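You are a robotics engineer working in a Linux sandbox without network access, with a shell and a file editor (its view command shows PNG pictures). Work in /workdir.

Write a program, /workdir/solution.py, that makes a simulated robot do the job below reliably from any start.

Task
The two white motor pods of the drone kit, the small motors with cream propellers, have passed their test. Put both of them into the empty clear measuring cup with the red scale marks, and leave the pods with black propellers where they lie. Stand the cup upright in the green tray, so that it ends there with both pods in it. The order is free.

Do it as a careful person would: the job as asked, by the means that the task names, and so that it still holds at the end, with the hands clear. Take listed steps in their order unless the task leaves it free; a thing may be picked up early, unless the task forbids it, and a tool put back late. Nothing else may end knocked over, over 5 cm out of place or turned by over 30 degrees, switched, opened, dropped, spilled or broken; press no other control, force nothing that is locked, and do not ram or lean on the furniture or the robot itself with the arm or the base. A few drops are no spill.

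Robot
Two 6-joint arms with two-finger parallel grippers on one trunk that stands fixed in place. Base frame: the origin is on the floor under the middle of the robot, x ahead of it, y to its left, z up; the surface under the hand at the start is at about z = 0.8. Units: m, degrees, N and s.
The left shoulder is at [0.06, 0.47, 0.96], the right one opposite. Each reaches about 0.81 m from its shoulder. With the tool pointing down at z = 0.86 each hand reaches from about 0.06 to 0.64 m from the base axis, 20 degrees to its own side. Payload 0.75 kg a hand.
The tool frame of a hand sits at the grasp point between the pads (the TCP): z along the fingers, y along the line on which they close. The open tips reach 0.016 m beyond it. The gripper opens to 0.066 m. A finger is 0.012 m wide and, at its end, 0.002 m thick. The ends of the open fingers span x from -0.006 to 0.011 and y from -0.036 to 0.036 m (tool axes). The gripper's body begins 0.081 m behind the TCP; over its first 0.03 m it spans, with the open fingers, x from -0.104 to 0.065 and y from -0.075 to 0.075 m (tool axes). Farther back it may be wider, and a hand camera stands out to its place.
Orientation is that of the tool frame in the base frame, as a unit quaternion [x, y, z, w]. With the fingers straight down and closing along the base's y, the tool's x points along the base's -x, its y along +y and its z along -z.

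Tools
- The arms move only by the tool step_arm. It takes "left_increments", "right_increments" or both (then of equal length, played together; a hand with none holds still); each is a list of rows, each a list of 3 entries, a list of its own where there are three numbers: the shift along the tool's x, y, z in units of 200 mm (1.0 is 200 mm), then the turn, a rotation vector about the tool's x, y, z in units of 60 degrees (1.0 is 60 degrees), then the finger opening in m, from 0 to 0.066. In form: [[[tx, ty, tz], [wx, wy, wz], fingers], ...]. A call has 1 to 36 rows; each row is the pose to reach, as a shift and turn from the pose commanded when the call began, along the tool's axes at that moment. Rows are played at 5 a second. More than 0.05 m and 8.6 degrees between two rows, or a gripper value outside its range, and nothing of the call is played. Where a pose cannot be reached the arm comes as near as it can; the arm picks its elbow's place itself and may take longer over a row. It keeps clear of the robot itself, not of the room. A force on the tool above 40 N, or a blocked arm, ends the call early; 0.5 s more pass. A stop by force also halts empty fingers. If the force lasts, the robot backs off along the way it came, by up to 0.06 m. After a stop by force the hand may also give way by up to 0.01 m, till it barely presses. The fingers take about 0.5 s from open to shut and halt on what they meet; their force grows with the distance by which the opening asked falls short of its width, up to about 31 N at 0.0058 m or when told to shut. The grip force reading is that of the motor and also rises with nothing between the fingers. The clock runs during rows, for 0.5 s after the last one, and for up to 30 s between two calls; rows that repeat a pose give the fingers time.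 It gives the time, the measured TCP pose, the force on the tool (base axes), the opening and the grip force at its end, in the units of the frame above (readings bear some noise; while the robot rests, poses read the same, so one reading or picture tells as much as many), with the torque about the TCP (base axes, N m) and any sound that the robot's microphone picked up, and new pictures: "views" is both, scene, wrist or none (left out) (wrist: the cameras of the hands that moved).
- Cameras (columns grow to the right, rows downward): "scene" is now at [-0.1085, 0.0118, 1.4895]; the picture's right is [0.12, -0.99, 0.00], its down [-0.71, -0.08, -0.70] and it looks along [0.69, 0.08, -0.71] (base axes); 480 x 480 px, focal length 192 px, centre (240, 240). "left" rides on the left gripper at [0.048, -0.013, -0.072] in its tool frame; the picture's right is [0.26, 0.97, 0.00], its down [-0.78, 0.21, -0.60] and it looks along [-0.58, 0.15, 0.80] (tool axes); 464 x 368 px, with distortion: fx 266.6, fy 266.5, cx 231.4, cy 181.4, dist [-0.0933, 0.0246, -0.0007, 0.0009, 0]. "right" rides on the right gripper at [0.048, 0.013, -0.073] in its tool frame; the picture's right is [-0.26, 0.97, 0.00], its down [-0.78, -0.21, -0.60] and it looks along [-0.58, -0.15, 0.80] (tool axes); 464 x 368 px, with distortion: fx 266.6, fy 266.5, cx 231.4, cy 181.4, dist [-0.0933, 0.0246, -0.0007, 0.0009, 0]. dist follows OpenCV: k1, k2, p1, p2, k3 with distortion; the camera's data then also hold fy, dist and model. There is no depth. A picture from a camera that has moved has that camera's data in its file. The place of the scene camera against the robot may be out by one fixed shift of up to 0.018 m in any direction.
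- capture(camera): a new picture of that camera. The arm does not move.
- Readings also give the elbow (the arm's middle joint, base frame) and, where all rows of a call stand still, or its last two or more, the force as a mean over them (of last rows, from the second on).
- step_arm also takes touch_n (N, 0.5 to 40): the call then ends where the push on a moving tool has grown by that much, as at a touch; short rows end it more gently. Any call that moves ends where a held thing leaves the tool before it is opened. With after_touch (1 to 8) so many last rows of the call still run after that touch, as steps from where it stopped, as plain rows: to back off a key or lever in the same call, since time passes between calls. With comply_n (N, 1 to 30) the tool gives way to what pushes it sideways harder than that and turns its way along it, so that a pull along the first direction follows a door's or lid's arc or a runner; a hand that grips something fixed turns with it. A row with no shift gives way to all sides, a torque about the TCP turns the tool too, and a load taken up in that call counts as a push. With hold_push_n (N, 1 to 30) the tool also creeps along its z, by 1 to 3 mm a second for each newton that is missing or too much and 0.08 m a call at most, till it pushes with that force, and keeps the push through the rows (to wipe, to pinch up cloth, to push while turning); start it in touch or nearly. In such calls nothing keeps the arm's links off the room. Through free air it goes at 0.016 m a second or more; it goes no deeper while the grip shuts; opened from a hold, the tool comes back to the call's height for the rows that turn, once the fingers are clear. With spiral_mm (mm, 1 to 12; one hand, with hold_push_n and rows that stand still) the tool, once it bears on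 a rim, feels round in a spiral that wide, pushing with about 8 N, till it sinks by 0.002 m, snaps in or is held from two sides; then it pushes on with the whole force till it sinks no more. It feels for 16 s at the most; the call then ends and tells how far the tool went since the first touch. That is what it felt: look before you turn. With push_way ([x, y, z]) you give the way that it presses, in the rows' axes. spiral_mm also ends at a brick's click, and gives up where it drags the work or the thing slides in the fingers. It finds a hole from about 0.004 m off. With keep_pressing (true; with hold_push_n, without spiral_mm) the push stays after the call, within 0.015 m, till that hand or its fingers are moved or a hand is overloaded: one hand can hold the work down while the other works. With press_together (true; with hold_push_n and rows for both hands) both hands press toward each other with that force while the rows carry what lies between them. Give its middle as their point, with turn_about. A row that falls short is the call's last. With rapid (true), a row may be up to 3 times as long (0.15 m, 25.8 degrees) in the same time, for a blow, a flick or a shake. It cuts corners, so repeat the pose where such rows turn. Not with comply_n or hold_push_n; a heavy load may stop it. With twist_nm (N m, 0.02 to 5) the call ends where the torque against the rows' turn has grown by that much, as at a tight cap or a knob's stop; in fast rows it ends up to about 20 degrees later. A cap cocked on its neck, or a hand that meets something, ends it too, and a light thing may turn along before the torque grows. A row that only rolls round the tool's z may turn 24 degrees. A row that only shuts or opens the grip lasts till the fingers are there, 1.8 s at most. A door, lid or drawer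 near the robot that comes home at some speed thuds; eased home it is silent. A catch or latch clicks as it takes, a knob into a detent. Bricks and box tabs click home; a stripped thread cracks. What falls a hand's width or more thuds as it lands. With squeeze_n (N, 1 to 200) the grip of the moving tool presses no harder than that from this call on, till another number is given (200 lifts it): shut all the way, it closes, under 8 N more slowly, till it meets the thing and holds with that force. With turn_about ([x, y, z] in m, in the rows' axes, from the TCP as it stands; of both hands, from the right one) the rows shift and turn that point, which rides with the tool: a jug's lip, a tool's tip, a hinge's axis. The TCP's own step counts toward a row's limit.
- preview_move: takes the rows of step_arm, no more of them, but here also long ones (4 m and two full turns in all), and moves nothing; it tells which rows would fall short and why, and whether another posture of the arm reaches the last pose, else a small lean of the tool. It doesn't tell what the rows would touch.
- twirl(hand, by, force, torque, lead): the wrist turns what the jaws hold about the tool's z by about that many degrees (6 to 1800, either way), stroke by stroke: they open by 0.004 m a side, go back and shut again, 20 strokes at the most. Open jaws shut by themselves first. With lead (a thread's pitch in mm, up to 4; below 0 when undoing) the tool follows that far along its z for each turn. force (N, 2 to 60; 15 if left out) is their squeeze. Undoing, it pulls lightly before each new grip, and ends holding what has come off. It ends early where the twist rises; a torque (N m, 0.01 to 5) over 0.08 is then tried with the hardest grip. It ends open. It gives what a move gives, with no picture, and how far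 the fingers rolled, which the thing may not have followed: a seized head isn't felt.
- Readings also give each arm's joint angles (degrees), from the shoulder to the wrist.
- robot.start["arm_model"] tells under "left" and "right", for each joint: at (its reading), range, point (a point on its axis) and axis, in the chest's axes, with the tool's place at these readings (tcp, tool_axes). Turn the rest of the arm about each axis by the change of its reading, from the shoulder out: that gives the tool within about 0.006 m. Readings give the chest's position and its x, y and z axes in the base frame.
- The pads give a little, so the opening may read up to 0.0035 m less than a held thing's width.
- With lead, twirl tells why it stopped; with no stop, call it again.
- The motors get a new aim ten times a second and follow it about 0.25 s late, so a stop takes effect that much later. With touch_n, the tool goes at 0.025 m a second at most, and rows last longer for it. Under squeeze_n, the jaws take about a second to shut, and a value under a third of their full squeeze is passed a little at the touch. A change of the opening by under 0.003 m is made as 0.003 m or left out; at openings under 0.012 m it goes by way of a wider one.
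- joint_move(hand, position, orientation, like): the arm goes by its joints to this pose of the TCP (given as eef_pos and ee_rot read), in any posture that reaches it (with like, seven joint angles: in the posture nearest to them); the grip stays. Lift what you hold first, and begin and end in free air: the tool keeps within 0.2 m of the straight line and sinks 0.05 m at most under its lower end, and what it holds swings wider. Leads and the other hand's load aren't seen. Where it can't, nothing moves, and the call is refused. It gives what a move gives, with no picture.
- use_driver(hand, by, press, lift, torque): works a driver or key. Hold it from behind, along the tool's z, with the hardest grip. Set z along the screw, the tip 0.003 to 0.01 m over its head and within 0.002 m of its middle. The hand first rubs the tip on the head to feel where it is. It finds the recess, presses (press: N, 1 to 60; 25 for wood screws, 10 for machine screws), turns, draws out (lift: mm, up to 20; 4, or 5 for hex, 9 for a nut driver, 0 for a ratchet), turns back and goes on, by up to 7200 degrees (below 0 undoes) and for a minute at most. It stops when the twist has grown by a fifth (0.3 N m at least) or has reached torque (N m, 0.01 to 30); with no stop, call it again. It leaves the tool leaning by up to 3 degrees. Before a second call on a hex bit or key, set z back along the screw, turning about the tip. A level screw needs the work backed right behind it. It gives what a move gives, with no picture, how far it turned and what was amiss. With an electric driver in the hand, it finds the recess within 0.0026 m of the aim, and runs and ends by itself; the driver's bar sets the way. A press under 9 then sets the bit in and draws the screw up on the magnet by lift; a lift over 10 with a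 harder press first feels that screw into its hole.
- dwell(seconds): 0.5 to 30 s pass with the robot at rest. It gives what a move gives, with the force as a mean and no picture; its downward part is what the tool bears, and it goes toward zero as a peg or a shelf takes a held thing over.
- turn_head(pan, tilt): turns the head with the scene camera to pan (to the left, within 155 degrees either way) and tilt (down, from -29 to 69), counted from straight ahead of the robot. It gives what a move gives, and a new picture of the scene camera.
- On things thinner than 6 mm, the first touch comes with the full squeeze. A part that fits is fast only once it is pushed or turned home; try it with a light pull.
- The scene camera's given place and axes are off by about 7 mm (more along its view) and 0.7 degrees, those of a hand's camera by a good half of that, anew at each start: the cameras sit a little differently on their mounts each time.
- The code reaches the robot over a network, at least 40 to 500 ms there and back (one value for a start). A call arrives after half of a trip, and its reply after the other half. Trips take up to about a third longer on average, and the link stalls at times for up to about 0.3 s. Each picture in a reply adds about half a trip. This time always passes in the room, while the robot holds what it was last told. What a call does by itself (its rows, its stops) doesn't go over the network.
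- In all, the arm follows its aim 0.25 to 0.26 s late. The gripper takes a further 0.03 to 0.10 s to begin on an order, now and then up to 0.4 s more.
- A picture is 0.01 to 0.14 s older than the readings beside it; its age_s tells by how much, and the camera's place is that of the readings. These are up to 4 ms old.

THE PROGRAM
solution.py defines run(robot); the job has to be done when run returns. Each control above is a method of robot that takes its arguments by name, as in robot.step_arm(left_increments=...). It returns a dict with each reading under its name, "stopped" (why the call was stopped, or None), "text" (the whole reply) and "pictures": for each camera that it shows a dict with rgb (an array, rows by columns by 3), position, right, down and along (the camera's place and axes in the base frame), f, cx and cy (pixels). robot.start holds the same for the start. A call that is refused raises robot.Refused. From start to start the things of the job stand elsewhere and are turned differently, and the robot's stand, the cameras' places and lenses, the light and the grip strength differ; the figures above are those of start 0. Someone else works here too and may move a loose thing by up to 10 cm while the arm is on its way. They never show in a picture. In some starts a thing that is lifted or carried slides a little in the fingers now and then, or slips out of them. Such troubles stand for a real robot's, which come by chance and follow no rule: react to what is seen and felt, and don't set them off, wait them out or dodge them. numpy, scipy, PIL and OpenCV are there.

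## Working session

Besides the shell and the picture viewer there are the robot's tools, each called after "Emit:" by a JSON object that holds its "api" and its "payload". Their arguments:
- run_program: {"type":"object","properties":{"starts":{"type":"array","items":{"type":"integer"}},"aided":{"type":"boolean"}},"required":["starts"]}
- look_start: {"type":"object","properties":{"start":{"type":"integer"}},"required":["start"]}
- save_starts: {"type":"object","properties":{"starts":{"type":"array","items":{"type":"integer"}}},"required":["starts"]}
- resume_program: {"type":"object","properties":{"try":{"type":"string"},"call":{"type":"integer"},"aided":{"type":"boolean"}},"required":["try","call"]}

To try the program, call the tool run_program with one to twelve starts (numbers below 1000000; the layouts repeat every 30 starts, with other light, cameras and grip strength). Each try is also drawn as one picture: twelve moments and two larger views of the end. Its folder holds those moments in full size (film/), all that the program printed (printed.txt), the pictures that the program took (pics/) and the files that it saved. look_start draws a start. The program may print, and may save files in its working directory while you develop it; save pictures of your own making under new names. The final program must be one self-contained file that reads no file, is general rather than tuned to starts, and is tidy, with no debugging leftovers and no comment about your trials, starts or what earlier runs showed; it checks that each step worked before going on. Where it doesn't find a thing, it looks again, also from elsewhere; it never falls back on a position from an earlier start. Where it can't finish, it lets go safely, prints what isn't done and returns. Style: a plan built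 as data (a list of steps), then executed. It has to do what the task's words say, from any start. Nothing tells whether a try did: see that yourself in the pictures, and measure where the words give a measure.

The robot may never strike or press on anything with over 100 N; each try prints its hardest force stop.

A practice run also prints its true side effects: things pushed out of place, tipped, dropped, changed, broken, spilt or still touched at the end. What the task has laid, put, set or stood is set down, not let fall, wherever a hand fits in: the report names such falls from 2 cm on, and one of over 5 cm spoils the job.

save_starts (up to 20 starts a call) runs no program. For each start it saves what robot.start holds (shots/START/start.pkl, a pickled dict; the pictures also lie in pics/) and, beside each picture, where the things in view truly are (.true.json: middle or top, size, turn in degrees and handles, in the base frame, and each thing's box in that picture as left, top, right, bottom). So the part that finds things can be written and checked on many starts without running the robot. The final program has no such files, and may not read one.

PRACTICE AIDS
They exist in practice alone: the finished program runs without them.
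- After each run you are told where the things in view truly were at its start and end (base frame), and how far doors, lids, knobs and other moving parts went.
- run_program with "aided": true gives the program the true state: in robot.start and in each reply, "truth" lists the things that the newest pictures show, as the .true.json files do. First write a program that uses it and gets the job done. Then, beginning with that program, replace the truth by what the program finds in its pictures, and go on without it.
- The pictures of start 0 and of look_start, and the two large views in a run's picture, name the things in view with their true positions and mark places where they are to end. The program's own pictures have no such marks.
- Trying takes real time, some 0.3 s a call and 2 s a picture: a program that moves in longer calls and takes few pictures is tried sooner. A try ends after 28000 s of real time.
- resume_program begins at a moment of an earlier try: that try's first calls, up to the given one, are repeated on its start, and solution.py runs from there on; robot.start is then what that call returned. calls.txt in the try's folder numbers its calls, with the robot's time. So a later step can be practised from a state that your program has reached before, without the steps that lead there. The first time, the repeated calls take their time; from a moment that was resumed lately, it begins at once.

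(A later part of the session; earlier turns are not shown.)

```bash
cd /workdir; cat src/a_geometry.py src/b_cameras.py src/c_arms.py src/c_hand.py
```

```text
import cv2
import numpy as np
from scipy import ndimage
from scipy.sparse import coo_matrix
from scipy.spatial import cKDTree
from scipy.spatial.transform import Rotation

TABLE = 0.8
UP = np.array([0.0, 0.0, 1.0])
SHOULDER = {"left": np.array([0.06, 0.47, 0.96]), "right": np.array([0.06, -0.47, 0.96])}
MIRROR = {"left": -1.0, "right": 1.0}
ELBOW_OFFSET, UPPER_ARM, FOREARM, HAND = 0.05955, 0.3, 0.3, 0.19973
WIDE_OPEN = 0.066


class Trouble(Exception):
    """A step of the job could not be done."""


class Slipped(Trouble):
    """What the fingers held is no longer between them."""


# ---------------------------------------------------------------- geometry

def unit(v):
    v = np.asarray(v, float)
    return v / np.maximum(np.linalg.norm(v, axis=-1, keepdims=True), 1e-12)


def turn(axis, degrees):
    """Rotation matrices about base axis 0, 1 or 2; degrees may be an array."""
    a = np.radians(np.asarray(degrees, float))
    i, j = (axis + 1) % 3, (axis + 2) % 3
    m = np.zeros(a.shape + (3, 3))
    m[..., axis, axis] = 1.0
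    m[..., i, i] = m[..., j, j] = np.cos(a)
    m[..., j, i] = np.sin(a)
    m[..., i, j] = -np.sin(a)
    return m


def spin(vector):
    return Rotation.from_rotvec(vector).as_matrix()


def spin_of(matrix):
    return Rotation.from_matrix(matrix).as_rotvec()


def angle_between(a, b):
    return np.degrees(np.arccos(np.clip((np.sum(a * b, axis=(-1, -2)) - 1) / 2, -1, 1)))


def flipped(m):
    return np.swapaxes(m, -1, -2)


def undone(pose):
    """The pose of the outer frame as seen from the frame with this pose."""
    return -pose[0] @ pose[1], pose[1].T


def every(*choices):
    """All combinations of the choices, as one flat array for each."""
    return [g.ravel() for g in np.meshgrid(*choices, indexing="ij")]


def tool_axes(azimuth, tilt, roll=0.0):
    """Fingers down, leaning by tilt toward azimuth, then rolled about their own axis."""
    return turn(2, azimuth) @ turn(1, 180.0 - np.asarray(tilt, float)) @ turn(2, roll)


def bearing(side, point):
    d = np.asarray(point)[:2] - SHOULDER[side][:2]
    return np.degrees(np.arctan2(d[1], d[0]))


def forward(side, q):
    """Tool place and axes for six joint angles (degrees)."""
    q, s = np.asarray(q, float), MIRROR[side]
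    axes = turn(2, s * q[..., 0]) @ turn(1, q[..., 1])
    place = SHOULDER[side] + axes @ np.array([ELBOW_OFFSET, 0.0, UPPER_ARM])
    axes = axes @ turn(1, q[..., 2])
    place = place + axes[..., 2] * FOREARM
    axes = axes @ turn(2, s * q[..., 3]) @ turn(1, q[..., 4]) @ turn(2, s * q[..., 5])
    return place + axes[..., 2] * HAND, axes


def inverse(side, place, axes):
    """Joint angles for a tool pose; out of reach the elbow comes out straight."""
    s = MIRROR[side]
    w = place - axes[..., 2] * HAND - SHOULDER[side]
    upper, lean = np.hypot(ELBOW_OFFSET, UPPER_ARM), np.arctan2(ELBOW_OFFSET, UPPER_ARM)
    waist, out = np.degrees(np.arctan2(w[..., 1], w[..., 0])), np.hypot(w[..., 0], w[..., 1])
    bend = np.arccos(np.clip((out ** 2 + w[..., 2] ** 2 - upper ** 2 - FOREARM ** 2) / (2 * upper * FOREARM), -1, 1))
    shoulder = np.arctan2(out, w[..., 2]) - np.arctan2(FOREARM * np.sin(bend), upper + FOREARM * np.cos(bend)) - lean
    shoulder, elbow = np.degrees(shoulder), np.degrees(bend + lean)
    m = flipped(turn(2, waist) @ turn(1, shoulder + elbow)) @ axes
    wrist = np.degrees([np.arctan2(m[..., 1, 2], m[..., 0, 2]), np.arccos(np.clip(m[..., 2, 2], -1, 1)),
                        np.arctan2(m[..., 2, 1], -m[..., 2, 0])])
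    return np.stack([s * waist, shoulder, elbow, s * wrist[0], wrist[1], s * wrist[2]], -1)


JOINT_LOW = np.array([-120.0, -60.0, 12.0, -150.0, 4.0, -173.0])
JOINT_HIGH = np.array([120.0, 70.0, 170.0, 150.0, 124.0, 173.0])


def joint_room(q):
    """Degrees left to the nearest joint limit or singular posture."""
    return np.minimum(q - JOINT_LOW, JOINT_HIGH - q).min(-1)


# ---------------------------------------------------------------- cameras

def camera_axes(picture):
    u, _, vt = np.linalg.svd(np.stack([picture["right"], picture["down"], picture["along"]], 1))
    return u @ vt


class View:
    """One picture with its lens and its best known pose."""

    def __init__(self, picture):
        self.rgb = np.ascontiguousarray(picture["rgb"][..., :3]).astype(np.uint8)
        self.focal = np.array([picture["f"], picture.get("fy", picture["f"])], float)
        self.centre = np.array([picture["cx"], picture["cy"]], float)
        self.dist = np.array(picture.get("dist", np.zeros(5)), float)
        self.place, self.axes = np.array(picture["position"], float), camera_axes(picture)
        self.free, self.cache = np.ones(self.rgb.shape[:2], np.uint8), {}

    def pixels(self, local):
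        depth = np.maximum(local[..., 2], 2e-3)
        x, y = local[..., 0] / depth, local[..., 1] / depth
        k1, k2, p1, p2 = self.dist[:4].tolist()
        r2 = np.minimum(x * x + y * y, 2.2)
        gain = 1 + r2 * (k1 + r2 * k2)
        (fx, fy), (cx, cy), gain = self.focal.tolist(), self.centre.tolist(), gain + 2 * (p1 * y + p2 * x)
        return np.stack([(x * gain + p2 * r2) * fx + cx, (y * gain + p1 * r2) * fy + cy], -1)

    def project(self, points):
        return self.pixels((points - self.place.astype(points.dtype)) @ self.axes.astype(points.dtype))

    def local_rays(self, uv):
        lens = np.array([[self.focal[0], 0, self.centre[0]], [0, self.focal[1], self.centre[1]], [0, 0, 1]])
        flat = cv2.undistortPointsIter(np.asarray(uv, float).reshape(-1, 1, 2), lens, self.dist, None, None,
                                       (3, 20, 1e-9)).reshape(-1, 2)
        return np.c_[flat, np.ones(len(flat))]

    def on_plane(self, uv, height=TABLE):
        rays = self.local_rays(uv) @ self.axes.T
        return self.place + rays * ((self.place[2] - height) / np.maximum(-rays[:, 2:], 1e-3))

    def sees(self, uv):
        """Whether these pixels are in the picture and not hidden by the fingers."""
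        rows, columns = self.free.shape
        u, v = np.rint(uv[..., 0]).astype(int), np.rint(uv[..., 1]).astype(int)
        inside = (u >= 1) & (v >= 1) & (u < columns - 1) & (v < rows - 1)
        return inside & (self.free[np.clip(v, 0, rows - 1), np.clip(u, 0, columns - 1)] > 0)

    def cover(self, balls, margin):
        """A mask of the pixels behind these balls (x, y, z, radius)."""
        mask = np.zeros(self.free.shape, np.uint8)
        sizes = (balls[:, 3] + margin) * self.focal[0] / np.linalg.norm(balls[:, :3] - self.place, axis=1)
        for (u, v), size in zip(self.project(balls[:, :3]), sizes):
            cv2.circle(mask, (round(u), round(v)), round(size + 0.5), 1, -1)
        return mask


def sample(image, uv):
    """Bilinear lookup at any array of pixels."""
    flat = np.asarray(uv, np.float32).reshape(-1, 2)
    padded = np.zeros((-(-len(flat) // 1024) * 1024, 2), np.float32)
    padded[:len(flat)] = flat
    out = cv2.remap(image, padded.reshape(-1, 1024, 2), None, cv2.INTER_LINEAR, borderMode=cv2.BORDER_REPLICATE)
    return out.reshape((-1,) + image.shape[2:])[:len(flat)].reshape(uv.shape[:-1] + image.shape[2:])


def table_grid(middle, half, step, height=TABLE):
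    g = np.arange(-half, half + step / 2, step)
    x, y = np.meshgrid(middle[0] - g, middle[1] - g, indexing="ij")
    return np.stack([x, y, np.full_like(x, height)], -1)


def table_features(view):
    """Small marks on the table, described as seen from straight above."""
    rise = view.place[2] - TABLE
    step = float(np.clip(rise / 270, 0.0006, 0.0012))
    ahead = view.axes[:2, 2] / max(-view.axes[2, 2], 0.7)
    grid = table_grid(view.place[:2] + 0.5 * rise * ahead, min(1.5 * rise, 0.42), step)
    uv = view.project(grid)
    offset = grid - view.place
    distance = np.linalg.norm(offset, axis=-1)
    usable = view.sees(uv) & (rise > 0.45 * distance) & (offset @ view.axes[:, 2] > 0.3 * distance)
    flat = cv2.remap(view.rgb, uv.astype(np.float32), None, cv2.INTER_CUBIC, borderMode=cv2.BORDER_REPLICATE)
    grey = cv2.cvtColor(flat, cv2.COLOR_RGB2GRAY)
    sift = cv2.SIFT_create(nfeatures=1800, contrastThreshold=0.01)
    found = sift.detect(grey, cv2.erode(usable.astype(np.uint8), np.ones((11, 11))))
    found = list({(round(k.pt[0]), round(k.pt[1])): k for k in found if k.size < 14}.values())
    if len(found) < 10:
        return None
    for k in found:
        k.angle = 0
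    found, looks = sift.compute(grey, found)
    at = np.array([k.pt for k in found]) - 0.25
    spots = grid[0, 0] - step * np.c_[at[:, 1], at[:, 0], np.zeros(len(at))]
    around = sample(cv2.medianBlur(flat, 11), at).astype(float)
    on_mat = around[:, 2] > 1.05 * around[:, :2].max(1)
    return view.local_rays(view.project(spots)), looks, on_mat


class Eye:
    """A hand camera that learns its mount and the arm's joint offsets from what it sees."""

    SPREAD = np.r_[0.01, 0.7, 0.7, 3.0, 3.0, 3.0, [0.003] * 3, np.radians([0.3] * 3), np.radians([0.3] * 2), 0.002]
    WOBBLE = np.r_[[0.0004] * 3, np.radians([0.08] * 3)]

    def __init__(self, side, start):
        self.side = side
        model, picture = start["arm_model"][side], start["pictures"][side]
        place, axes = forward(side, np.delete(model["at"], 2))
        self.mount_place = axes.T @ (np.array(picture["position"]) - place)
        self.mount_axes = axes.T @ camera_axes(picture)
        self.errors = np.zeros(len(self.SPREAD))
        self.views, self.keys, self.pairs = [], [], []

    def mount(self, errors=None):
        errors = self.errors if errors is None else errors
        return self.mount_place + errors[6:9], spin(errors[9:12]) @ self.mount_axes

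    def tool_pose(self, q, errors=None):
        """Where the tool truly is when the joints read q."""
        errors = self.errors if errors is None else errors
        place, axes = forward(self.side, q + errors[:6])
        lean = spin([errors[12], errors[13], 0.0])
        return (place - SHOULDER[self.side]) @ lean.T + SHOULDER[self.side] + errors[14] * UP, lean @ axes

    def joints_for(self, place, axes):
        """The joint readings at which the tool truly has this pose."""
        lean = spin([self.errors[12], self.errors[13], 0.0])
        place = (place - self.errors[14] * UP - SHOULDER[self.side]) @ lean + SHOULDER[self.side]
        return inverse(self.side, place, lean.T @ axes) - self.errors[:6]

    def camera_pose(self, q, errors=None):
        place, axes = self.tool_pose(q, errors)
        offset, mount = self.mount(errors)
        return place + axes @ offset, axes @ mount

    def add(self, picture, opening, learn):
        view = View(picture)
        axes = view.axes @ self.mount_axes.T
        q = inverse(self.side, view.place - axes @ self.mount_place, axes)
        view.q, view.opening, view.correction = q, opening, np.zeros(6)
        view.place, view.axes = self.camera_pose(q)
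        self.mask_fingers(view)
        self.views.append(view)
        if learn:
            self.link(view)
        return view

    def mask_fingers(self, view):
        offset, mount = self.mount()
        for corners in finger_corners(view.opening):
            for a, b in zip(corners, corners[1:]):
                ring = np.concatenate([a, b])
                dense = (ring[:, None] + (ring[None] - ring[:, None])[None] * np.linspace(0, 1, 6)[:, None, None, None])
                local = (dense.reshape(-1, 3) - offset) @ mount
                local = local[local[:, 2] > 0.004]
                if len(local) > 2:
                    uv = np.clip(view.pixels(local), -3000, 3000)
                    cv2.fillConvexPoly(view.free, cv2.convexHull(np.rint(uv).astype(np.int32)), 0)

    def link(self, view):
        """Match the view's table marks with those of the most helpful earlier views."""
        view.marks = table_features(view)
        if view.marks is None:
            return
        here = self.spots(view)
        near = sorted(self.keys, key=lambda k: np.linalg.norm(np.median(self.spots(k), 0) - np.median(here, 0)))
        for other in near[:7]:
            there = self.spots(other)
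            a, b = view.marks[1], other.marks[1]
            cost = (a * a).sum(1)[:, None] + (b * b).sum(1) - 2 * a @ b.T
            apart = (here * here).sum(1)[:, None] + (there * there).sum(1) - 2 * here @ there.T
            cost[apart > (0.06 if len(self.pairs) < 10 else 0.025) ** 2] = 1e9
            two = np.argpartition(cost, 1, axis=1)[:, :2]
            best, second = np.take_along_axis(cost, two, 1).T
            i = np.flatnonzero((best < 0.6 * second) & (best < 320 ** 2))
            if len(i) < 12:
                continue
            _, agree = cv2.findHomography(here[i, :2], there[two[i, 0], :2], cv2.RANSAC, 0.0025)
            if agree is None or agree.sum() < 12:
                continue
            i = i[agree[:, 0] > 0]
            i = i[np.linspace(0, len(i) - 1, min(len(i), 90)).astype(int)]
            j = two[i, 0]
            self.pairs.append((len(self.keys), self.keys.index(other), view.marks[0][i], other.marks[0][j],
                               view.marks[2][i] & other.marks[2][j]))
        self.keys.append(view)

    @staticmethod
    def spots(view):
        rays = view.marks[0] @ view.axes.T
        return view.place + rays * ((view.place[2] - TABLE) / -rays[:, 2:])

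    def calibrate(self):
        """Choose the errors, and a small correction for each view, with which matched marks fall together."""
        if not self.pairs:
            return
        q = np.array([k.q for k in self.keys])
        ends = [np.concatenate([np.full(len(p[2]), p[n]) for p in self.pairs]) for n in (0, 1)]
        rays = [np.concatenate([p[n] for p in self.pairs]) for n in (2, 3)]
        on_mat = np.concatenate([p[4] for p in self.pairs])
        share = np.concatenate([np.full(len(p[2]), min(1.0, 15.0 / len(p[2]))) for p in self.pairs])

        def landing(places, axes, end):
            ray = np.einsum("nij,nj->ni", axes[ends[end]], rays[end])
            slope, rise = ray[:, :2] / np.maximum(-ray[:, 2:], 0.05), places[ends[end], 2:] - TABLE
            return places[ends[end], :2] + slope * rise, slope, rise[:, 0] * np.sqrt(1 + (slope ** 2).sum(1))

        def misfit(a, b):
            gap, parallax = a[0] - b[0], a[1] - b[1]
            way, lever = unit(parallax), np.linalg.norm(parallax, axis=1)
            noise = 0.00005 + 0.0006 * (a[2] + b[2])
            along = (gap * way).sum(1) - np.where(on_mat, 0.0, 0.002) * lever
            return np.r_[(gap[:, 0] * way[:, 1] - gap[:, 1] * way[:, 0]) / noise,
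                         along / np.hypot(noise, lever * np.where(on_mat, 0.0002, 0.02))]

        def shifted(pose, by):
            return pose[0] + by[..., :3], spin(by[..., 3:]) @ pose[1]

        errors, own = self.errors.copy(), np.array([k.correction for k in self.keys])
        rows = np.arange(2 * len(share))
        for width in (30, 10, 4, 2, 1.5, 1.5) if len(self.keys) < 6 else (6, 2, 1.5):
            modelled = self.camera_pose(q, errors)
            pose = shifted(modelled, own)
            a, b = landing(*pose, 0), landing(*pose, 1)
            r = misfit(a, b)
            weight = np.tile(share, 2) / (1 + (r / width) ** 2)
            slope = 0
            for n, nudge in enumerate(np.eye(6) * 1e-6):
                near = shifted(pose, nudge)
                for end, changed in enumerate((misfit(landing(*near, 0), b), misfit(a, landing(*near, 1)))):
                    slope = slope + coo_matrix(((changed - r) * 1e6, (rows, 6 * np.tile(ends[end], 2) + n)),
                                               shape=(len(r), own.size)).tocsr()
            chain = []
            for nudge in np.diag(self.SPREAD * 1e-3):
                near = self.camera_pose(q, errors + nudge)
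                chain.append(np.c_[near[0] - modelled[0], spin_of(near[1] @ flipped(modelled[1]))].ravel() * 1e3)
            chain = np.c_[np.array(chain).T, np.diag(np.tile(self.WOBBLE, len(q)))]
            normal = chain.T @ (slope.T @ slope.multiply(weight[:, None])).toarray() @ chain
            scaled = np.r_[errors / self.SPREAD, (own / self.WOBBLE).ravel()]
            scaled -= np.linalg.solve(normal + np.eye(len(scaled)), chain.T @ (slope.T @ (weight * r)) + scaled)
            errors, own = scaled[:len(errors)] * self.SPREAD, scaled[len(errors):].reshape(-1, 6) * self.WOBBLE
        self.errors = errors
        for view, correction in zip(self.keys, own):
            view.correction = correction
        for view in self.views:
            view.place, view.axes = shifted(self.camera_pose(view.q), view.correction)


# Cross-sections of a finger: distance back from the tip, half width, inner and outer face.
FINGER = np.array([[0.0, 0.006, 0.0, 0.002], [0.048, 0.0235, 0.003, 0.021],
                   [0.052, 0.025, 0.003, 0.0255], [0.067, 0.031, 0.004, 0.026], [0.097, 0.022, 0.006, 0.027]])
TIP = 0.016


def finger_corners(opening):
    """For each finger and cross-section the four corners, in the tool frame."""
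    return np.array([[[[sx * half, side * (opening / 2 + face), TIP - back] for sx in (-1, 1) for face in (inner, outer)]
                      for back, half, inner, outer in FINGER] for side in (-1, 1)])


# ---------------------------------------------------------------- arms

CRUISE = 0.135


def joint_play(q):
    """How far each soft joint rests from its aim after moving up (first row) or down (second row)."""
    upper, fore = np.sin(np.radians([q[1] + 11.2, q[1] + q[2]]))
    return np.array([[-0.17, -1.1 + 0.4 * upper + 1.25 * fore, -0.15, -0.2, -0.25, -0.29],
                     [0.17, -0.1 + 1.55 * upper + 1.85 * fore, 1.0, 0.15, 0.3, 0.25]])


def between(start, end, shares):
    """Poses on the straight way from one pose to another."""
    shares = np.asarray(shares, float)[:, None]
    return start[0] + shares * (end[0] - start[0]), spin(shares * spin_of(end[1] @ start[1].T)) @ start[1]


class Arm:
    """One arm with its gripper and camera; poses are true poses as far as the camera has learned them."""

    def __init__(self, robot, side):
        self.robot, self.side, self.eye = robot, side, Eye(side, robot.start)
        self.take(robot.start)
        self.aim, self.opening = None, min(self.width, WIDE_OPEN)
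        self.way, self.learned = np.zeros(6, int), np.zeros((2, 6))
        self.load, self.least_width = np.zeros((0, 4)), None
        self.barred, self.adrift = [], False

    def take(self, reply):
        axes = Rotation.from_quat(reply[self.side + "_ee_rot"]).as_matrix()
        self.q = inverse(self.side, np.array(reply[self.side + "_eef_pos"]), axes)
        self.width, self.squeeze = reply[self.side + "_grip_width"], reply[self.side + "_finger_force"]
        self.stopped, self.fell_short = reply.get("stopped"), "out of reach" in reply.get("text", "")

    @property
    def pose(self):
        return self.eye.tool_pose(self.q)

    def anchor(self):
        """Command the present posture outright, so that later rows start from a known aim."""
        aim = self.q - joint_play(self.q).mean(0)
        place, axes = forward(self.side, aim)
        self.take(self.robot.joint_move(hand=self.side, position=place.tolist(), like=np.insert(aim, 2, 0).tolist(),
                                        orientation=Rotation.from_matrix(axes).as_quat().tolist()))
        self.aim, self.adrift = aim, False

    def send(self, aims, **options):
        """Play joint aims as rows of step_arm; False if a call was stopped or fell short."""
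        dense = [self.aim]
        for aim in aims:
            a, b = forward(self.side, dense[-1]), forward(self.side, aim)
            parts = int(max(np.linalg.norm(b[0] - a[0]) / 0.04, angle_between(a[1], b[1]) / 7.0)) + 1
            dense.extend(np.linspace(dense[-1], aim, parts + 1)[1:])
        for first in range(0, len(dense) - 1, 22):
            places, axes = forward(self.side, np.array(dense[first:first + 23]))
            shifts = (places[1:] - places[0]) @ axes[0] / 0.2
            turns = np.degrees(spin_of(axes[0].T @ axes[1:])) / 60
            rows = [[s.tolist(), t.tolist(), float(self.opening)] for s, t in zip(shifts, turns)]
            self.take(self.robot.step_arm(**{self.side + "_increments": rows}, **options))
            self.aim = dense[first + len(rows)]
            if self.stopped:
                self.aim = self.q
            elif self.fell_short:
                self.aim, self.adrift = self.q - joint_play(self.q).mean(0), True
                self.barred.append(self.q)
            if self.least_width is not None and self.width < self.least_width:
                self.load, self.least_width = np.zeros((0, 4)), None
                raise Slipped("something slipped out of the fingers")
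            if self.stopped or self.fell_short:
                return False
        return True

    def follow(self, path, free=True, **options):
        """Move through joint readings, aiming past the play of each joint."""
        if self.aim is None:
            self.anchor()
        aims, at, aim, moved = [], self.q, self.aim, np.zeros(6, bool)
        for q in path:
            moves = np.abs(q - at) > 0.05
            self.way = np.where(moves, q < at, self.way).astype(int)
            past = (joint_play(q) + self.learned)[self.way, np.arange(6)]
            if not aims:
                aims.append(np.where(moves, at - past, aim))
            at, aim, moved = np.where(moves, q, at), np.where(moves, q - past, aim), moved | moves
            aims.append(aim)
        if not self.send(aims + [aim] * 2, **options):
            return False
        if free:
            self.learned[self.way, np.arange(6)] += np.where(moved, 0.8 * (self.q - at), 0.0)
            self.learned = np.clip(self.learned, -0.7, 0.7)
        return True

    def persist(self, q, way, **options):
        """Follow way() to q. Friction alone can stop a stretched arm, so go on after a stop while there is headway."""
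        nearest, stalls = np.inf, 0
        while not self.follow(way(), **options):
            left = np.abs(q - self.q).max()
            stalls, nearest = stalls + (left > nearest - 1.0), min(left, nearest)
            if stalls > 2:
                raise Trouble("the arm is held back")

    def ease(self, places, axes):
        """Degrees of room that the joints have at these tool poses; a stretched elbow counts as short of room."""
        q = self.eye.joints_for(places, axes)
        room = np.minimum(joint_room(q), 0.5 * (q[..., 2] - JOINT_LOW[2]))
        for posture in self.barred:
            room = np.minimum(room, np.abs(q - posture).max(-1) - 6)
        return np.where(clear_of_robot(self.side, *forward(self.side, q)), room, -90)

    def load_height(self, places, axes):
        return (axes[..., 2, :] @ self.load[:, :3].T - self.load[:, 3]).min(-1, initial=0.0) + places[..., 2] - TABLE

    def height(self, places, axes):
        """Height over the table of the lowest point of the hand and its load."""
        return np.min([*hand_heights(places, axes, self.opening), self.load_height(places, axes)], 0)

    def travel(self, q, step=0.04):
        """Swing to these joint readings, rising midway as far as needed to keep hand and load above everything."""
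        def way():
            places, _ = forward(self.side, np.linspace(self.q, q, 9))
            length = np.linalg.norm(np.diff(places, axis=0), axis=1).sum()
            shares = np.linspace(0, 1, int(max(length / step, np.abs(q - self.q).max() / (170 * step))) + 2)
            for rise in range(0, 30, 2):
                path = self.q + shares[:, None] * (q - self.q) - rise * np.sin(np.pi * shares)[:, None] * np.eye(6)[1]
                low = self.height(*self.eye.tool_pose(path))
                need = np.minimum(low[0] + 0.4 * length * shares, low[-1] + 0.4 * length * (1 - shares))
                if (low > np.minimum(need, CRUISE) - 0.003).all():
                    break
            return path[1:]
        if self.adrift:
            self.anchor()
        self.persist(q, way)

    def slide(self, pose, step=0.01, **options):
        """Go to a pose in a straight line."""
        def way():
            here = self.pose
            rows = int(max(np.linalg.norm(pose[0] - here[0]) / step, angle_between(pose[1], here[1]) / (300 * step))) + 1
            return self.eye.joints_for(*between(here, pose, np.arange(1, rows + 1) / rows))
        self.persist(self.eye.joints_for(*pose), way, **options)

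    def rise(self, height=CRUISE - 0.03):
        """Lift the hand straight up till it and its load are this high over the table."""
        place, axes = self.pose
        if self.height(place, axes) < height - 0.005:
            self.slide((place + (height - self.height(place, axes)) * UP, axes), 0.015)

    def settle(self, pose, within=0.0008, tries=4):
        """Take out what the soft joints have left of a move."""
        for _ in range(tries):
            here = self.pose
            if np.linalg.norm(pose[0] - here[0]) < within and angle_between(pose[1], here[1]) < 1.0:
                break
            self.slide(pose)

    def grip(self, opening, rows=4, **options):
        self.opening = float(np.clip(opening, 0.0, WIDE_OPEN))
        if self.aim is None:
            self.anchor()
        return self.send([self.aim] * rows, **options)

    def let_go(self, opening):
        self.load, self.least_width = np.zeros((0, 4)), None
        self.grip(opening, 5)

    def look(self, learn=False):
        picture = self.robot.capture(camera=self.side)["pictures"][self.side]
        return self.eye.add(picture, self.width, learn and not len(self.load))

    def hide_load(self, view):
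        """Mark what the load covers in the latest view."""
        place, axes = self.pose
        view.free &= 1 - view.cover(np.c_[place + self.load[:, :3] @ axes.T, self.load[:, 3]], 0.003)
        return view

    def outlooks(self, target, distance, slant):
        """Postures that show a place past the fingers and their load, with the line of sight and the drawback of each."""
        side, tilt, roll, farther = every(np.arange(-60, 61, 20), np.arange(0, 73, 6), np.arange(-165, 166, 15), [0, 0.04, 0.08])
        axes = tool_axes(bearing(self.side, target) + side, tilt, roll)
        offset, mount = self.eye.mount()
        beside = -np.sign(((self.load[:, :3] - offset) @ mount)[:, 0].sum())
        sight = axes @ mount @ unit([0.45 * beside, -0.35 if beside else -0.1, 1.0])
        places = target - (distance + farther)[:, None] * sight - axes @ offset
        q, lean = self.eye.joints_for(places, axes), np.degrees(np.arccos(-sight[:, 2]))
        fine = (self.ease(places, axes) > 8) & (self.height(places, axes) > target[2] - TABLE + 0.075)
        fine &= (lean < 64) & (np.abs(q[:, 3]) < 75) & (q[:, 2] > 40)
        if not fine.any():
            raise Trouble("a place cannot be looked at")
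        strain = 0.0006 * np.abs(q[:, 3]) + 0.02 * np.maximum(50 - q[:, 2], 0) + 0.022 * np.maximum(lean - slant, 0)
        return q[fine], sight[fine], (strain + 5 * farther)[fine]

    def tour(self, target, distance, slant, count):
        """Some of the outlooks, with lines of sight as different as the arm allows, in a handy order."""
        q, sight, strain = self.outlooks(target, distance, slant)
        chosen, apart = [], -sight[:, 2]
        while len(chosen) < count:
            chosen.append(np.argmax(apart - strain))
            apart = np.linalg.norm(sight[:, None] - sight[chosen], axis=-1).min(1)
            apart = np.where(apart < 0.1, apart - 1, apart)
        tour = sorted(q[chosen], key=lambda posture: posture[5])
        return tour[::-1] if abs(tour[-1][5] - self.q[5]) < abs(tour[0][5] - self.q[5]) else tour


# Lower and upper corners, in the tool frame, of the gripper's slide, camera, motor and wrist.
HAND_BOXES = np.array([[[-0.028, -0.077, -0.115], [0.028, 0.077, -0.08]], [[0.02, -0.036, -0.115], [0.068, 0.036, -0.064]],
                       [[-0.105, -0.036, -0.14], [0.0, 0.036, -0.08]], [[-0.04, -0.04, -0.25], [0.04, 0.04, -0.11]]])
STAND_EDGE = np.array([0.16, 0.795])


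def box_distance(gaps):
    return np.linalg.norm(np.maximum(gaps, 0), axis=-1) + np.minimum(gaps.max(-1), 0)


def hand_clearance(local, opening):
    """Rough distance from the gripper of points given in the tool frame (below zero: inside)."""
    x, y, back = local[..., 0], np.abs(local[..., 1]) - opening / 2, TIP - local[..., 2]
    half, inner, outer = (np.interp(back, FINGER[:, 0], FINGER[:, n]) for n in (1, 2, 3))
    gap = box_distance(np.stack([np.maximum(-back, back - 0.1), 0.94 * (np.abs(x) - half),
                                 np.maximum(inner - y, 0.92 * (y - outer))], -1))
    for low, high in HAND_BOXES:
        gap = np.minimum(gap, box_distance(np.maximum(low - local, local - high)))
    return gap


def hand_heights(place, axes, opening):
    """Height over the table of the lowest point of the fingers, and of the rest of the hand."""
    rise = axes[..., 2, :]
    fingers = (rise @ finger_corners(opening).reshape(-1, 3).T).min(-1)
    body = (rise[..., None, None, :] * HAND_BOXES).min(-2).sum(-1).min(-1)
    return place[..., 2] + fingers - TABLE, place[..., 2] + body - TABLE


def clear_of_robot(side, place, axes):
    """Whether the hand keeps off the plate that the arms stand on, and off its own arm's foot."""
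    corners = np.concatenate([np.transpose(every(*box.T)) for box in HAND_BOXES] + [finger_corners(WIDE_OPEN).reshape(-1, 3)])
    points = place[..., None, :] + corners @ flipped(axes)
    off_foot = np.linalg.norm((points - SHOULDER[side])[..., :2], axis=-1) > 0.15
    return ((box_distance(points[..., ::2] - STAND_EDGE) > 0.045) & off_foot).all(-1)
```

```bash
cd /workdir; cat src/d_cup.py src/e_pods.py src/f_bench.py
```

```text
# ---------------------------------------------------------------- the cup

CUP_HEIGHT, CUP_FOOT, CUP_RIM, CUP_WALL = 0.08, 0.0238, 0.029, 0.001


def cup_radius(height):
    return CUP_FOOT + (CUP_RIM - CUP_FOOT) * height / CUP_HEIGHT


class Cup:
    """The upright cup: the middle of its foot, and how well it showed there."""

    def __init__(self, place, score):
        self.place, self.score = place, score

    def balls(self):
        height, angle = every(np.linspace(0.004, CUP_HEIGHT - 0.001, 9), np.radians(np.arange(0, 360, 12)))
        radius = cup_radius(height) - 0.001
        return np.c_[self.place + np.c_[radius * np.cos(angle), radius * np.sin(angle), height], np.full(len(height), 0.001)]

    def shows(self, view):
        """The share of the cup's edges that one view shows within a few millimetres of their place."""
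        edges, seen = cup_edges(view, table_grid(self.place, 0.004, 0.0005)[..., :2].reshape(-1, 2), self.place[2], 0.0, 24)
        return float((edges / np.maximum(seen, 0.2)).max())


def cup_edges(view, spots, floor, reach, count):
    """For cups at these spots: how well the darker inside of their sides and near foot shows, and how much is in view."""
    if "light" not in view.cache:
        view.cache["light"] = cv2.GaussianBlur(np.log(view.rgb.astype(np.float32).max(-1) + 10), (0, 0), 0.7)
    to_camera = view.place[:2] - spots
    apart = np.linalg.norm(to_camera, axis=1)[:, None]
    graze = np.arccos(np.minimum(cup_radius(view.place[2] - floor) / np.maximum(apart, 1e-6), 1.0))
    side, foot = np.linspace(0.006, 0.064, count), np.linspace(-0.85, 0.85, count)
    height = np.r_[side, side, 0 * foot]
    angle = np.arctan2(to_camera[:, 1:], to_camera[:, :1]) + graze * np.r_[np.ones(count), -np.ones(count), foot]
    margin = np.maximum(reach, 1.3 * np.hypot(apart, view.place[2] - floor - 0.04) / view.focal[0])
    ends = []
    for radius in (cup_radius(height) + margin, cup_radius(height) - margin):
        ends.append(view.project(np.stack([spots[:, :1] + radius * np.cos(angle), spots[:, 1:] + radius * np.sin(angle),
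                                           floor + height + 0 * angle], -1)))
    seen = view.sees(ends[0]) & view.sees(ends[1]) & (graze > 0.7)
    step = sample(view.cache["light"], ends[0]) - sample(view.cache["light"], ends[1])
    return (np.tanh(step / 0.07) / (1 + (step / 0.55) ** 4) * seen).mean(1), seen.mean(1)


def cup_score(views, spots, floor, reach, count):
    edges, seen = np.sum([cup_edges(view, spots, floor, reach, count) for view in views], 0)
    return edges / (seen + 0.5)


def refine_cup(views, spot, floor):
    for step in (0.001, 0.0003):
        spots = table_grid(spot, 3 * step, step)[..., :2].reshape(-1, 2)
        score = cup_score(views, spots, floor, 0.0, 20)
        weight = np.maximum(score - score.max() + 0.03, 0)
        spot = weight @ spots / weight.sum()
    return Cup(np.r_[spot, floor], float(score.max()))


def locate_cup(views, near, half, floor=TABLE):
    """The best place for the cup within a square."""
    spots = table_grid(near, half, 0.003)[..., :2]
    score = cup_score(views, spots.reshape(-1, 2), floor, 0.002, 6).reshape(spots.shape[:2])
    peaks = score == ndimage.maximum_filter(score, 3)
    return max((refine_cup(views, spot, floor) for spot in spots[peaks][np.argsort(-score[peaks])[:8]]),
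               key=lambda cup: cup.score)


# ---------------------------------------------------------------- the pods
# A pod's frame has its origin at the propeller's hub, z along the shaft and x toward the middle of the guard.

GUARD_RADIUS, GUARD_LEVEL, GUARD_SPAN, BLADE_LEVEL = 0.034, 0.002, 55.0, -0.0015
POD_MIDDLE, POD_BALANCE = np.array([0.015, 0.0, -0.0185]), np.array([0.003, 0.0, -0.018])
BODY = np.array([[-39, 3.9], [-36, 4.6], [-31, 5.1], [-26, 5.4], [-20, 5.5], [-15, 5.7], [-11, 3.7], [-7, 3.7]]) / 1000


def guard_arc(degrees):
    a = np.radians(degrees)
    return np.stack([GUARD_RADIUS * np.cos(a), GUARD_RADIUS * np.sin(a), GUARD_LEVEL + 0 * a], -1)


def struts(count):
    t = np.linspace(0.08, 0.96, count)[:, None]
    curve = np.hstack([(1 - t) ** 3, 3 * t * (1 - t) ** 2, 3 * t * t * (1 - t), t ** 3]) @ np.array(
        [[1.4, 6.1, -19.3], [10.0, 9.0, -15.2], [25.5, 13.2, -18.6], [30.3, 15.5, 2.0]]) / 1000
    return [curve, curve * [1, -1, 1]]


def sections(line, width, depth, across=(0.1, 1.0, 0.2)):
    """Elliptic cross-sections along a line: the middle and two half axes of each."""
    way = unit(np.gradient(line, axis=0))
    second = unit(np.cross(way, across))
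    return np.stack([line, np.cross(second, way) * np.reshape(width, (-1, 1)), second * np.reshape(depth, (-1, 1))], 1)


def guard_sections():
    arc = sections(guard_arc(np.linspace(1 - GUARD_SPAN, GUARD_SPAN - 1, 23)), 0.0016, 0.0007, UP)
    return np.concatenate([arc] + [sections(line, 0.0011, 0.0011) for line in struts(11)])


def body_sections():
    level = np.linspace(-0.036, -0.013, 10)
    radius = np.interp(level, BODY[:6, 0], BODY[:6, 1])
    hub = [[-0.001 * UP, 0.0027 * np.eye(3)[n], 0.0027 * np.eye(3)[n - 1]] for n in range(3)]
    return np.concatenate([sections(level[:, None] * UP, radius, radius), hub])


def blade_sections(degrees):
    out = np.linspace(0.006, 0.027, 7)
    width = np.interp(out, [0.006, 0.013, 0.02, 0.027], [0.003, 0.0043, 0.0041, 0.0028])
    blade = sections(np.c_[out, 0 * out, BLADE_LEVEL + 0 * out], width, 0.0005, [0.0, 0.96, -0.28])
    return np.concatenate([blade @ turn(2, degrees + half).T for half in (0, 180)])


def pod_balls(blade):
    """The pod as small balls (x, y, z, radius); the first 25 are the guard's arc, the last 16 the propeller."""
    out = np.r_[np.linspace(-0.0283, -0.005, 8), np.linspace(0.005, 0.0283, 8)]
    parts = [(guard_arc(np.linspace(-GUARD_SPAN, GUARD_SPAN, 25)), 0.0012), (np.concatenate(struts(13)), 0.0012),
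             (BODY[:, :1] * UP, BODY[:, 1]), (-0.001 * UP[None], 0.0026),
             (out[:, None] * turn(2, blade)[:, 0] + BLADE_LEVEL * UP, 0.0022)]
    return np.concatenate([np.c_[middles, np.broadcast_to(radius, len(middles))] for middles, radius in parts])


def climb(score, spread, rounds, count=96):
    """Random search, from zeros, for the few numbers with the best score."""
    chance, mean, scatter = np.random.default_rng(0), np.zeros(len(spread)), np.diag(np.square(spread))
    for _ in range(rounds):
        tries = chance.multivariate_normal(mean, scatter, count, method="eigh")
        best = tries[np.argsort(-score(tries))[:count // 8]]
        scatter, mean = 0.45 * scatter + 0.55 * (best - mean).T @ (best - mean) / len(best), best.mean(0)
    return mean


def dark_and_pale(view, blur):
    """Two measures of each pixel: one high for black things, one high for white and cream things."""
    if ("tones", blur) not in view.cache:
        r, g, b = np.moveaxis(view.rgb.astype(np.float32), -1, 0)
        tones = np.stack([-np.log(0.1 * r + 0.4 * g + 0.5 * b + 10), 1.6 * np.log(r + 20) - 0.6 * np.log(b + 20)], -1)
        view.cache["tones", blur] = cv2.GaussianBlur(tones, (0, 0), 0.55 * blur)
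    return view.cache["tones", blur]


class Pod:
    """A motor pod: its pose, the angle of its propeller, its colour and how well its guard showed."""

    def __init__(self, place, axes, blade=0.0, white=None):
        self.place, self.axes, self.blade, self.white, self.score = place, axes, blade, white, 0.0

    def at(self, local):
        return self.place + local @ self.axes.T

    def balls(self):
        balls = pod_balls(self.blade)
        return np.c_[self.at(balls[:, :3]), balls[:, 3]]

    def copy(self):
        return Pod(self.place, self.axes, self.blade, self.white)

    def carried(self, pose):
        """The same pod, taken from the frame with this pose into the frame around it."""
        return Pod(pose[0] + pose[1] @ self.place, pose[1] @ self.axes, self.blade, self.white)

    def nudged(self, by):
        axes = self.axes @ spin(by[..., 3:] / 0.025)
        return self.at(POD_MIDDLE) + by[..., :3] - axes @ POD_MIDDLE, axes

    def keep_near(self, spread, point=None):
        """A penalty for poses away from this one, and a stiffer one for moving a point that is held."""
        marks = np.array([[0.0, 0.0, -0.035], [0.02, 0.028, 0.0], [0.02, -0.028, 0.0]])
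        if point is not None:
            marks = np.r_[marks, [(point - self.place) @ self.axes] * 6]
        start = self.at(marks)

        def penalty(places, axes):
            moved = np.linalg.norm(places[:, None] + marks @ flipped(axes) - start, axis=-1)
            return 0.008 * np.log1p((moved / spread) ** 2).sum(1)
        return penalty

    def outline(self, view, parts, blur):
        """Points just outside and just inside both edges of each cross-section, as this view sees it."""
        ray = parts[:, 0] - (view.place - self.place) @ self.axes
        across = unit(np.cross(unit(np.cross(parts[:, 1], parts[:, 2])), ray))
        half = np.hypot((across * parts[:, 1]).sum(1), (across * parts[:, 2]).sum(1))
        pixel = blur * np.linalg.norm(ray, axis=1) / view.focal[0]
        inside, outside = np.maximum(half - pixel, 0), np.maximum(half, 0.6 * pixel) + pixel
        return (parts[:, 0] + np.stack([-outside, -inside, inside, outside])[..., None] * across).astype(np.float32)

    def matcher(self, views, parts, pale, blur):
        """A function that tells for many nudges how well these parts then stand out from their background."""
        outlines = [self.outline(view, parts, blur).reshape(-1, 3) for view in views]

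        def match(by):
            places, axes = self.nudged(by)
            total, count = 0.0, 0.0
            for view, outline in zip(views, outlines):
                local = outline @ (flipped(axes) @ view.axes).astype(np.float32)
                local += ((places - view.place) @ view.axes)[:, None]
                uv = view.pixels(local).reshape(len(by), 4, -1, 2)
                tones = sample(dark_and_pale(view, blur), uv)
                tone = np.where(pale, tones[..., 1], tones[..., 0])
                a, b = np.tanh(2 * (tone[:, 1] - tone[:, 0])), np.tanh(2 * (tone[:, 2] - tone[:, 3]))
                seen = view.sees(uv[:, 0]) & view.sees(uv[:, 3])
                total, count = total + ((a + b + 2 * np.minimum(a, b)) / 4 * seen).mean(1), count + seen.mean(1)
            return total / (0.75 * count + 0.25 * max(count.max(), 0.4 * len(views)))
        return match

    def shows(self, views, parts, pale):
        return float(self.matcher(views, parts, pale, 1)(np.zeros((1, 6)))[0])

    def parts(self):
        parts = guard_sections()
        guard = len(parts)
        if self.white is not None:
            parts = np.concatenate([parts, body_sections(), blade_sections(self.blade)])
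        return parts, (np.arange(len(parts)) >= guard) & bool(self.white)

    def fit(self, views, blurs=(2, 1), penalty=lambda places, axes: 0.0):
        for blur in blurs:
            match = self.matcher(views, *self.parts(), blur)
            by = climb(lambda by: match(by) - penalty(*self.nudged(by)), [0.0006 * blur] * 6,
                       7 if len(views) > 3 else 16)
            self.place, self.axes = self.nudged(by)
        self.score = self.shows(views, guard_sections(), False)
        return self

    def is_clear(self, views):
        """Whether guard, body and propeller all show where this pose puts them."""
        rest = self.shows(views, body_sections(), self.white) + self.shows(views, blade_sections(self.blade), self.white)
        return self.score > 0.2 and rest > 0.3 and self.score + rest > 0.65

    def guard_shows(self, view):
        """How well one view shows the guard within a few millimetres of its place."""
        shifts = np.transpose(every(*[np.linspace(-0.003, 0.003, 9)] * 3))
        return float(self.matcher([view], guard_sections(), False, 1.5)(np.c_[shifts, 0 * shifts]).max())

    def overlaps(self, other):
        if np.linalg.norm(self.place - other.place) < 0.006:
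            return True
        return (cKDTree(other.balls()[:, :3]).query(self.balls()[:60, :3])[0] < 0.003).mean() > 0.35

    def find_blade(self, views, white, angles):
        """The best of these propeller angles for a pod of this colour, and how well it shows."""
        scores = [self.shows(views, blade_sections(angle), white) for angle in angles]
        return float(angles[np.argmax(scores)]), max(scores)

    def find_colour(self, views):
        found = {white: self.find_blade(views, white, np.arange(-90, 90, 6)) for white in (True, False)}
        self.white = max(found, key=lambda white: found[white][1] + self.shows(views, body_sections(), white))
        self.blade, _ = self.find_blade(views, self.white, found[self.white][0] + np.arange(-4, 5, 2))


def balls_of(things):
    return np.concatenate([np.zeros((0, 4))] + [thing.balls() for thing in things])


def thin_dark_lines(view):
    if "lines" not in view.cache:
        dark = dark_and_pale(view, 1)[..., 0]
        around = cv2.morphologyEx(dark, cv2.MORPH_OPEN, cv2.getStructuringElement(cv2.MORPH_ELLIPSE, (7, 7)))
        view.cache["lines"] = np.clip((dark - around - 0.06) / 0.4, 0, 1)
    return view.cache["lines"]


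def unexplained_lines(view, pods):
    """The thin dark lines of a view, with those that belong to known pods played down."""
    lines = thin_dark_lines(view)
    return np.where(view.cover(balls_of(pods), 0.001), np.minimum(lines, np.float32(0.3)), lines)


def guess_guards(views, low, high, known, count, chance):
    """Likely poses of guards in a box: arcs through the places that look dark and thin from all sides."""
    step = 0.0013
    grid = np.stack(np.meshgrid(*[np.arange(a, b, step, np.float32) for a, b in zip(low, high)], indexing="ij"), -1)
    total, seen = 0.0, 0
    for view in views:
        uv = view.project(grid)
        visible = view.sees(uv)
        total, seen = total + visible * sample(unexplained_lines(view, known), uv), seen + visible
    volume = (total / np.maximum(seen + 0.3, 0.5 * len(views) + 1)).astype(np.float32)
    wide = np.pad(np.maximum(volume, ndimage.maximum_filter(volume, 3) - 0.15) ** 2, 1)

    def value(points):
        index = np.clip(np.rint((points - low) / step).astype(int) + 1, 0, np.array(wide.shape) - 1)
        return wide[index[..., 0], index[..., 1], index[..., 2]]

    peaks = np.flatnonzero(volume >= ndimage.maximum_filter(volume, 3) - 0.04)
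    points = grid.reshape(-1, 3)[peaks[np.argsort(-volume.ravel()[peaks])[:1500]]]
    pairs = cKDTree(points).query_pairs(0.054, output_type="ndarray")
    a, b = points[pairs[chance.permutation(len(pairs))[:200000]].T]
    half = np.linalg.norm(b - a, axis=1) / 2
    a, b, half = (v[half > 0.018][:40000] for v in (a, b, half))
    y = unit(b - a)
    first, swing = unit(np.cross(y, chance.normal(size=y.shape))), np.radians(np.arange(0, 360, 15))[:, None, None]
    x = np.cos(swing) * first + np.sin(swing) * np.cross(y, first)
    hubs = (a + b) / 2 - x * np.sqrt(GUARD_RADIUS ** 2 - half ** 2)[:, None]
    x, y, hubs = x.reshape(-1, 3), np.broadcast_to(y, x.shape).reshape(-1, 3), hubs.reshape(-1, 3)
    for degrees, keep in (([-14, 0, 14], 30000), (np.linspace(-40, 40, 15), 1500)):
        score = sum(value(hubs + along * x + across * y) for along, across, _ in guard_arc(np.array(degrees, float)))
        x, y, hubs = (v[np.argsort(-score)[:keep]] for v in (x, y, hubs))
    turns = np.array([turn(2, degrees) @ turn(0, flip) for degrees in range(-24, 25, 4) for flip in (0, 180)])
    axes = (np.stack([x, y, np.cross(x, y)], -1)[:, None] @ turns).reshape(-1, 3, 3)
    places = np.repeat(hubs, len(turns), 0) - GUARD_LEVEL * axes[..., 2]
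    score = value(places[:, None] + guard_sections()[:, 0] @ flipped(axes)).mean(1)
    score[places[:, 2] + np.minimum(axes[:, 2, 2] * BODY[0, 0], 0) < TABLE - 0.004] = 0
    guesses = []
    while len(guesses) < count and len(score) and score.max() > 0:
        best = np.argmax(score)
        guesses.append(Pod(places[best], axes[best]))
        score[(np.linalg.norm(places - places[best], axis=1) < 0.008) & (angle_between(axes, axes[best]) < 22)] = 0
    return guesses


def confirm_pods(views, guesses, known):
    """Those guesses that turn out to be further pods."""
    pods = list(known)
    for pod in sorted((guess.fit(views, (2,)) for guess in guesses), key=lambda pod: -pod.score):
        if pod.score > 0.1 and not any(pod.overlaps(other) for other in pods):
            pod.fit(views, (1,)).find_colour(views)
            if pod.fit(views, (1.5, 1)).is_clear(views) and not any(pod.overlaps(other) for other in pods):
                pods.append(pod)
    return pods[len(known):]


def recognise_pods(views, expected):
    """The pods that show about where they are expected."""
    return confirm_pods(views, [Pod(pod.place, pod.axes).fit(views, (4, 3)) for pod in expected], [])


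def detect_pods(views, middle, half, levels, known, most=4):
    """Further pods within a box, apart from those already known."""
    low, high = np.r_[middle[:2] - half, TABLE + levels[0]], np.r_[middle[:2] + half, TABLE + levels[1]]
    pods, chance, misses = [], np.random.default_rng(0), 0
    while misses < 2 and len(pods) < most:
        found = confirm_pods(views, guess_guards(views, low, high, known + pods, 12, chance), known + pods)
        pods, misses = pods + found, misses + (not found)
    return sorted(pods, key=lambda pod: -pod.score)[:max(most, 0)]


# ---------------------------------------------------------------- searching the bench

TRAY_SIZE, TRAY_HEIGHT, TRAY_FLOOR = np.array([0.12, 0.085]), 0.022, 0.003


def mosaic(views, grid, measure):
    """Weighted sum over the views of a measure of their pixels at each point of a grid, and the sum of the weights."""
    total, seen = 0.0, 0.0
    for view in views:
        uv, offset = view.project(grid), grid - view.place
        distance = np.linalg.norm(offset, axis=-1)
        weight = view.sees(uv) * (offset @ view.axes[:, 2] > 0.3 * distance) * (offset[..., 2] / distance) ** 4
        total, seen = total + sample(measure(view).astype(np.float32), uv) * weight, seen + weight
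    return total, seen


def small_cream_things(view):
    r, g, b = np.moveaxis(view.rgb.astype(np.float32) + 5, -1, 0)
    pale = dark_and_pale(view, 1)[..., 1]
    small = pale - cv2.morphologyEx(pale, cv2.MORPH_OPEN, cv2.getStructuringElement(cv2.MORPH_ELLIPSE, (13, 13)))
    return np.clip(small / 0.6 - 0.4, 0, 1) * (r > b) * (r < 1.5 * g) * (g < 1.1 * r)


def thin_black_things(view):
    return thin_dark_lines(view) * np.clip(2 - view.rgb.max(-1) / 45, 0, 1)


def likely_pod_spots(views, middle, half):
    """Places where thin black and small cream things lie together, likeliest first."""
    grid, promise = table_grid(middle, half, 0.002, TABLE + 0.02), 1.0
    for measure in (thin_black_things, small_cream_things):
        total, seen = (cv2.GaussianBlur(a, (0, 0), 10) for a in mosaic(views, grid, measure))
        promise = promise * total / (seen + 0.1)
    promise = cv2.GaussianBlur(promise, (0, 0), 14)
    peaks = (promise == ndimage.maximum_filter(promise, 41)) & (promise > 0)
    return list(grid[peaks][np.argsort(-promise[peaks])])


def green_things(view):
    r, g, b = np.moveaxis(view.rgb.astype(np.float32) + 4, -1, 0)
    return np.clip((np.minimum(g / r - 0.1, g / b) - 1.05) / 0.15, 0, 1)


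class Tray:
    def __init__(self, place, yaw, score):
        self.place, self.yaw, self.score = place, yaw, score

    def spare(self, cup):
        """Gap between the foot of a cup at this place and the nearest wall (below zero: not inside)."""
        local = (cup - self.place) @ turn(2, self.yaw)
        return (TRAY_SIZE / 2 - 0.003 - np.abs(local[:2])).min() - CUP_FOOT

    def balls(self):
        edge = np.linspace(-0.5, 0.5, 13)
        rim = np.concatenate([np.c_[edge, 0 * edge + side][:, ::order] for side in (-0.5, 0.5) for order in (1, -1)])
        local = np.c_[rim * TRAY_SIZE, np.full(len(rim), TRAY_HEIGHT - 0.002)]
        return np.c_[self.place + local @ turn(2, self.yaw).T, np.full(len(rim), 0.002)]


def locate_tray(views, near, half):
    """The best place within a square for a green rectangle of the tray's size with nothing green around it."""
    grid = table_grid(near, half + 0.09, 0.002, TABLE + 0.6 * TRAY_HEIGHT)
    green, seen = mosaic(views, grid, green_things)
    green, seen = green / (seen + 0.02), seen / (seen + 0.02)
    patch, scores, yaws = table_grid(np.zeros(2), 0.09, 0.002), [], np.arange(0, 180, 3)
    for yaw in yaws:
        beyond = (np.abs(patch @ turn(2, yaw))[..., :2] - TRAY_SIZE / 2).max(-1)
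        shares = []
        for band in (beyond < 0) & (beyond > -0.02), (beyond > 0) & (beyond < 0.014):
            total, count = (cv2.filter2D(a, -1, band / band.sum())[45:-45, 45:-45] for a in (green, seen))
            shares.append(total / np.maximum(count, 0.5))
        scores.append(shares[0] - shares[1])
    scores = np.array(scores)
    best = np.unravel_index(scores.argmax(), scores.shape)[0]
    weight = np.maximum(scores[best] - scores.max() + 0.04, 0)
    place = np.average(grid[45:-45, 45:-45].reshape(-1, 3), 0, weight.ravel())
    return Tray(np.r_[place[:2], TABLE], float(yaws[best]), float(scores.max()))
```

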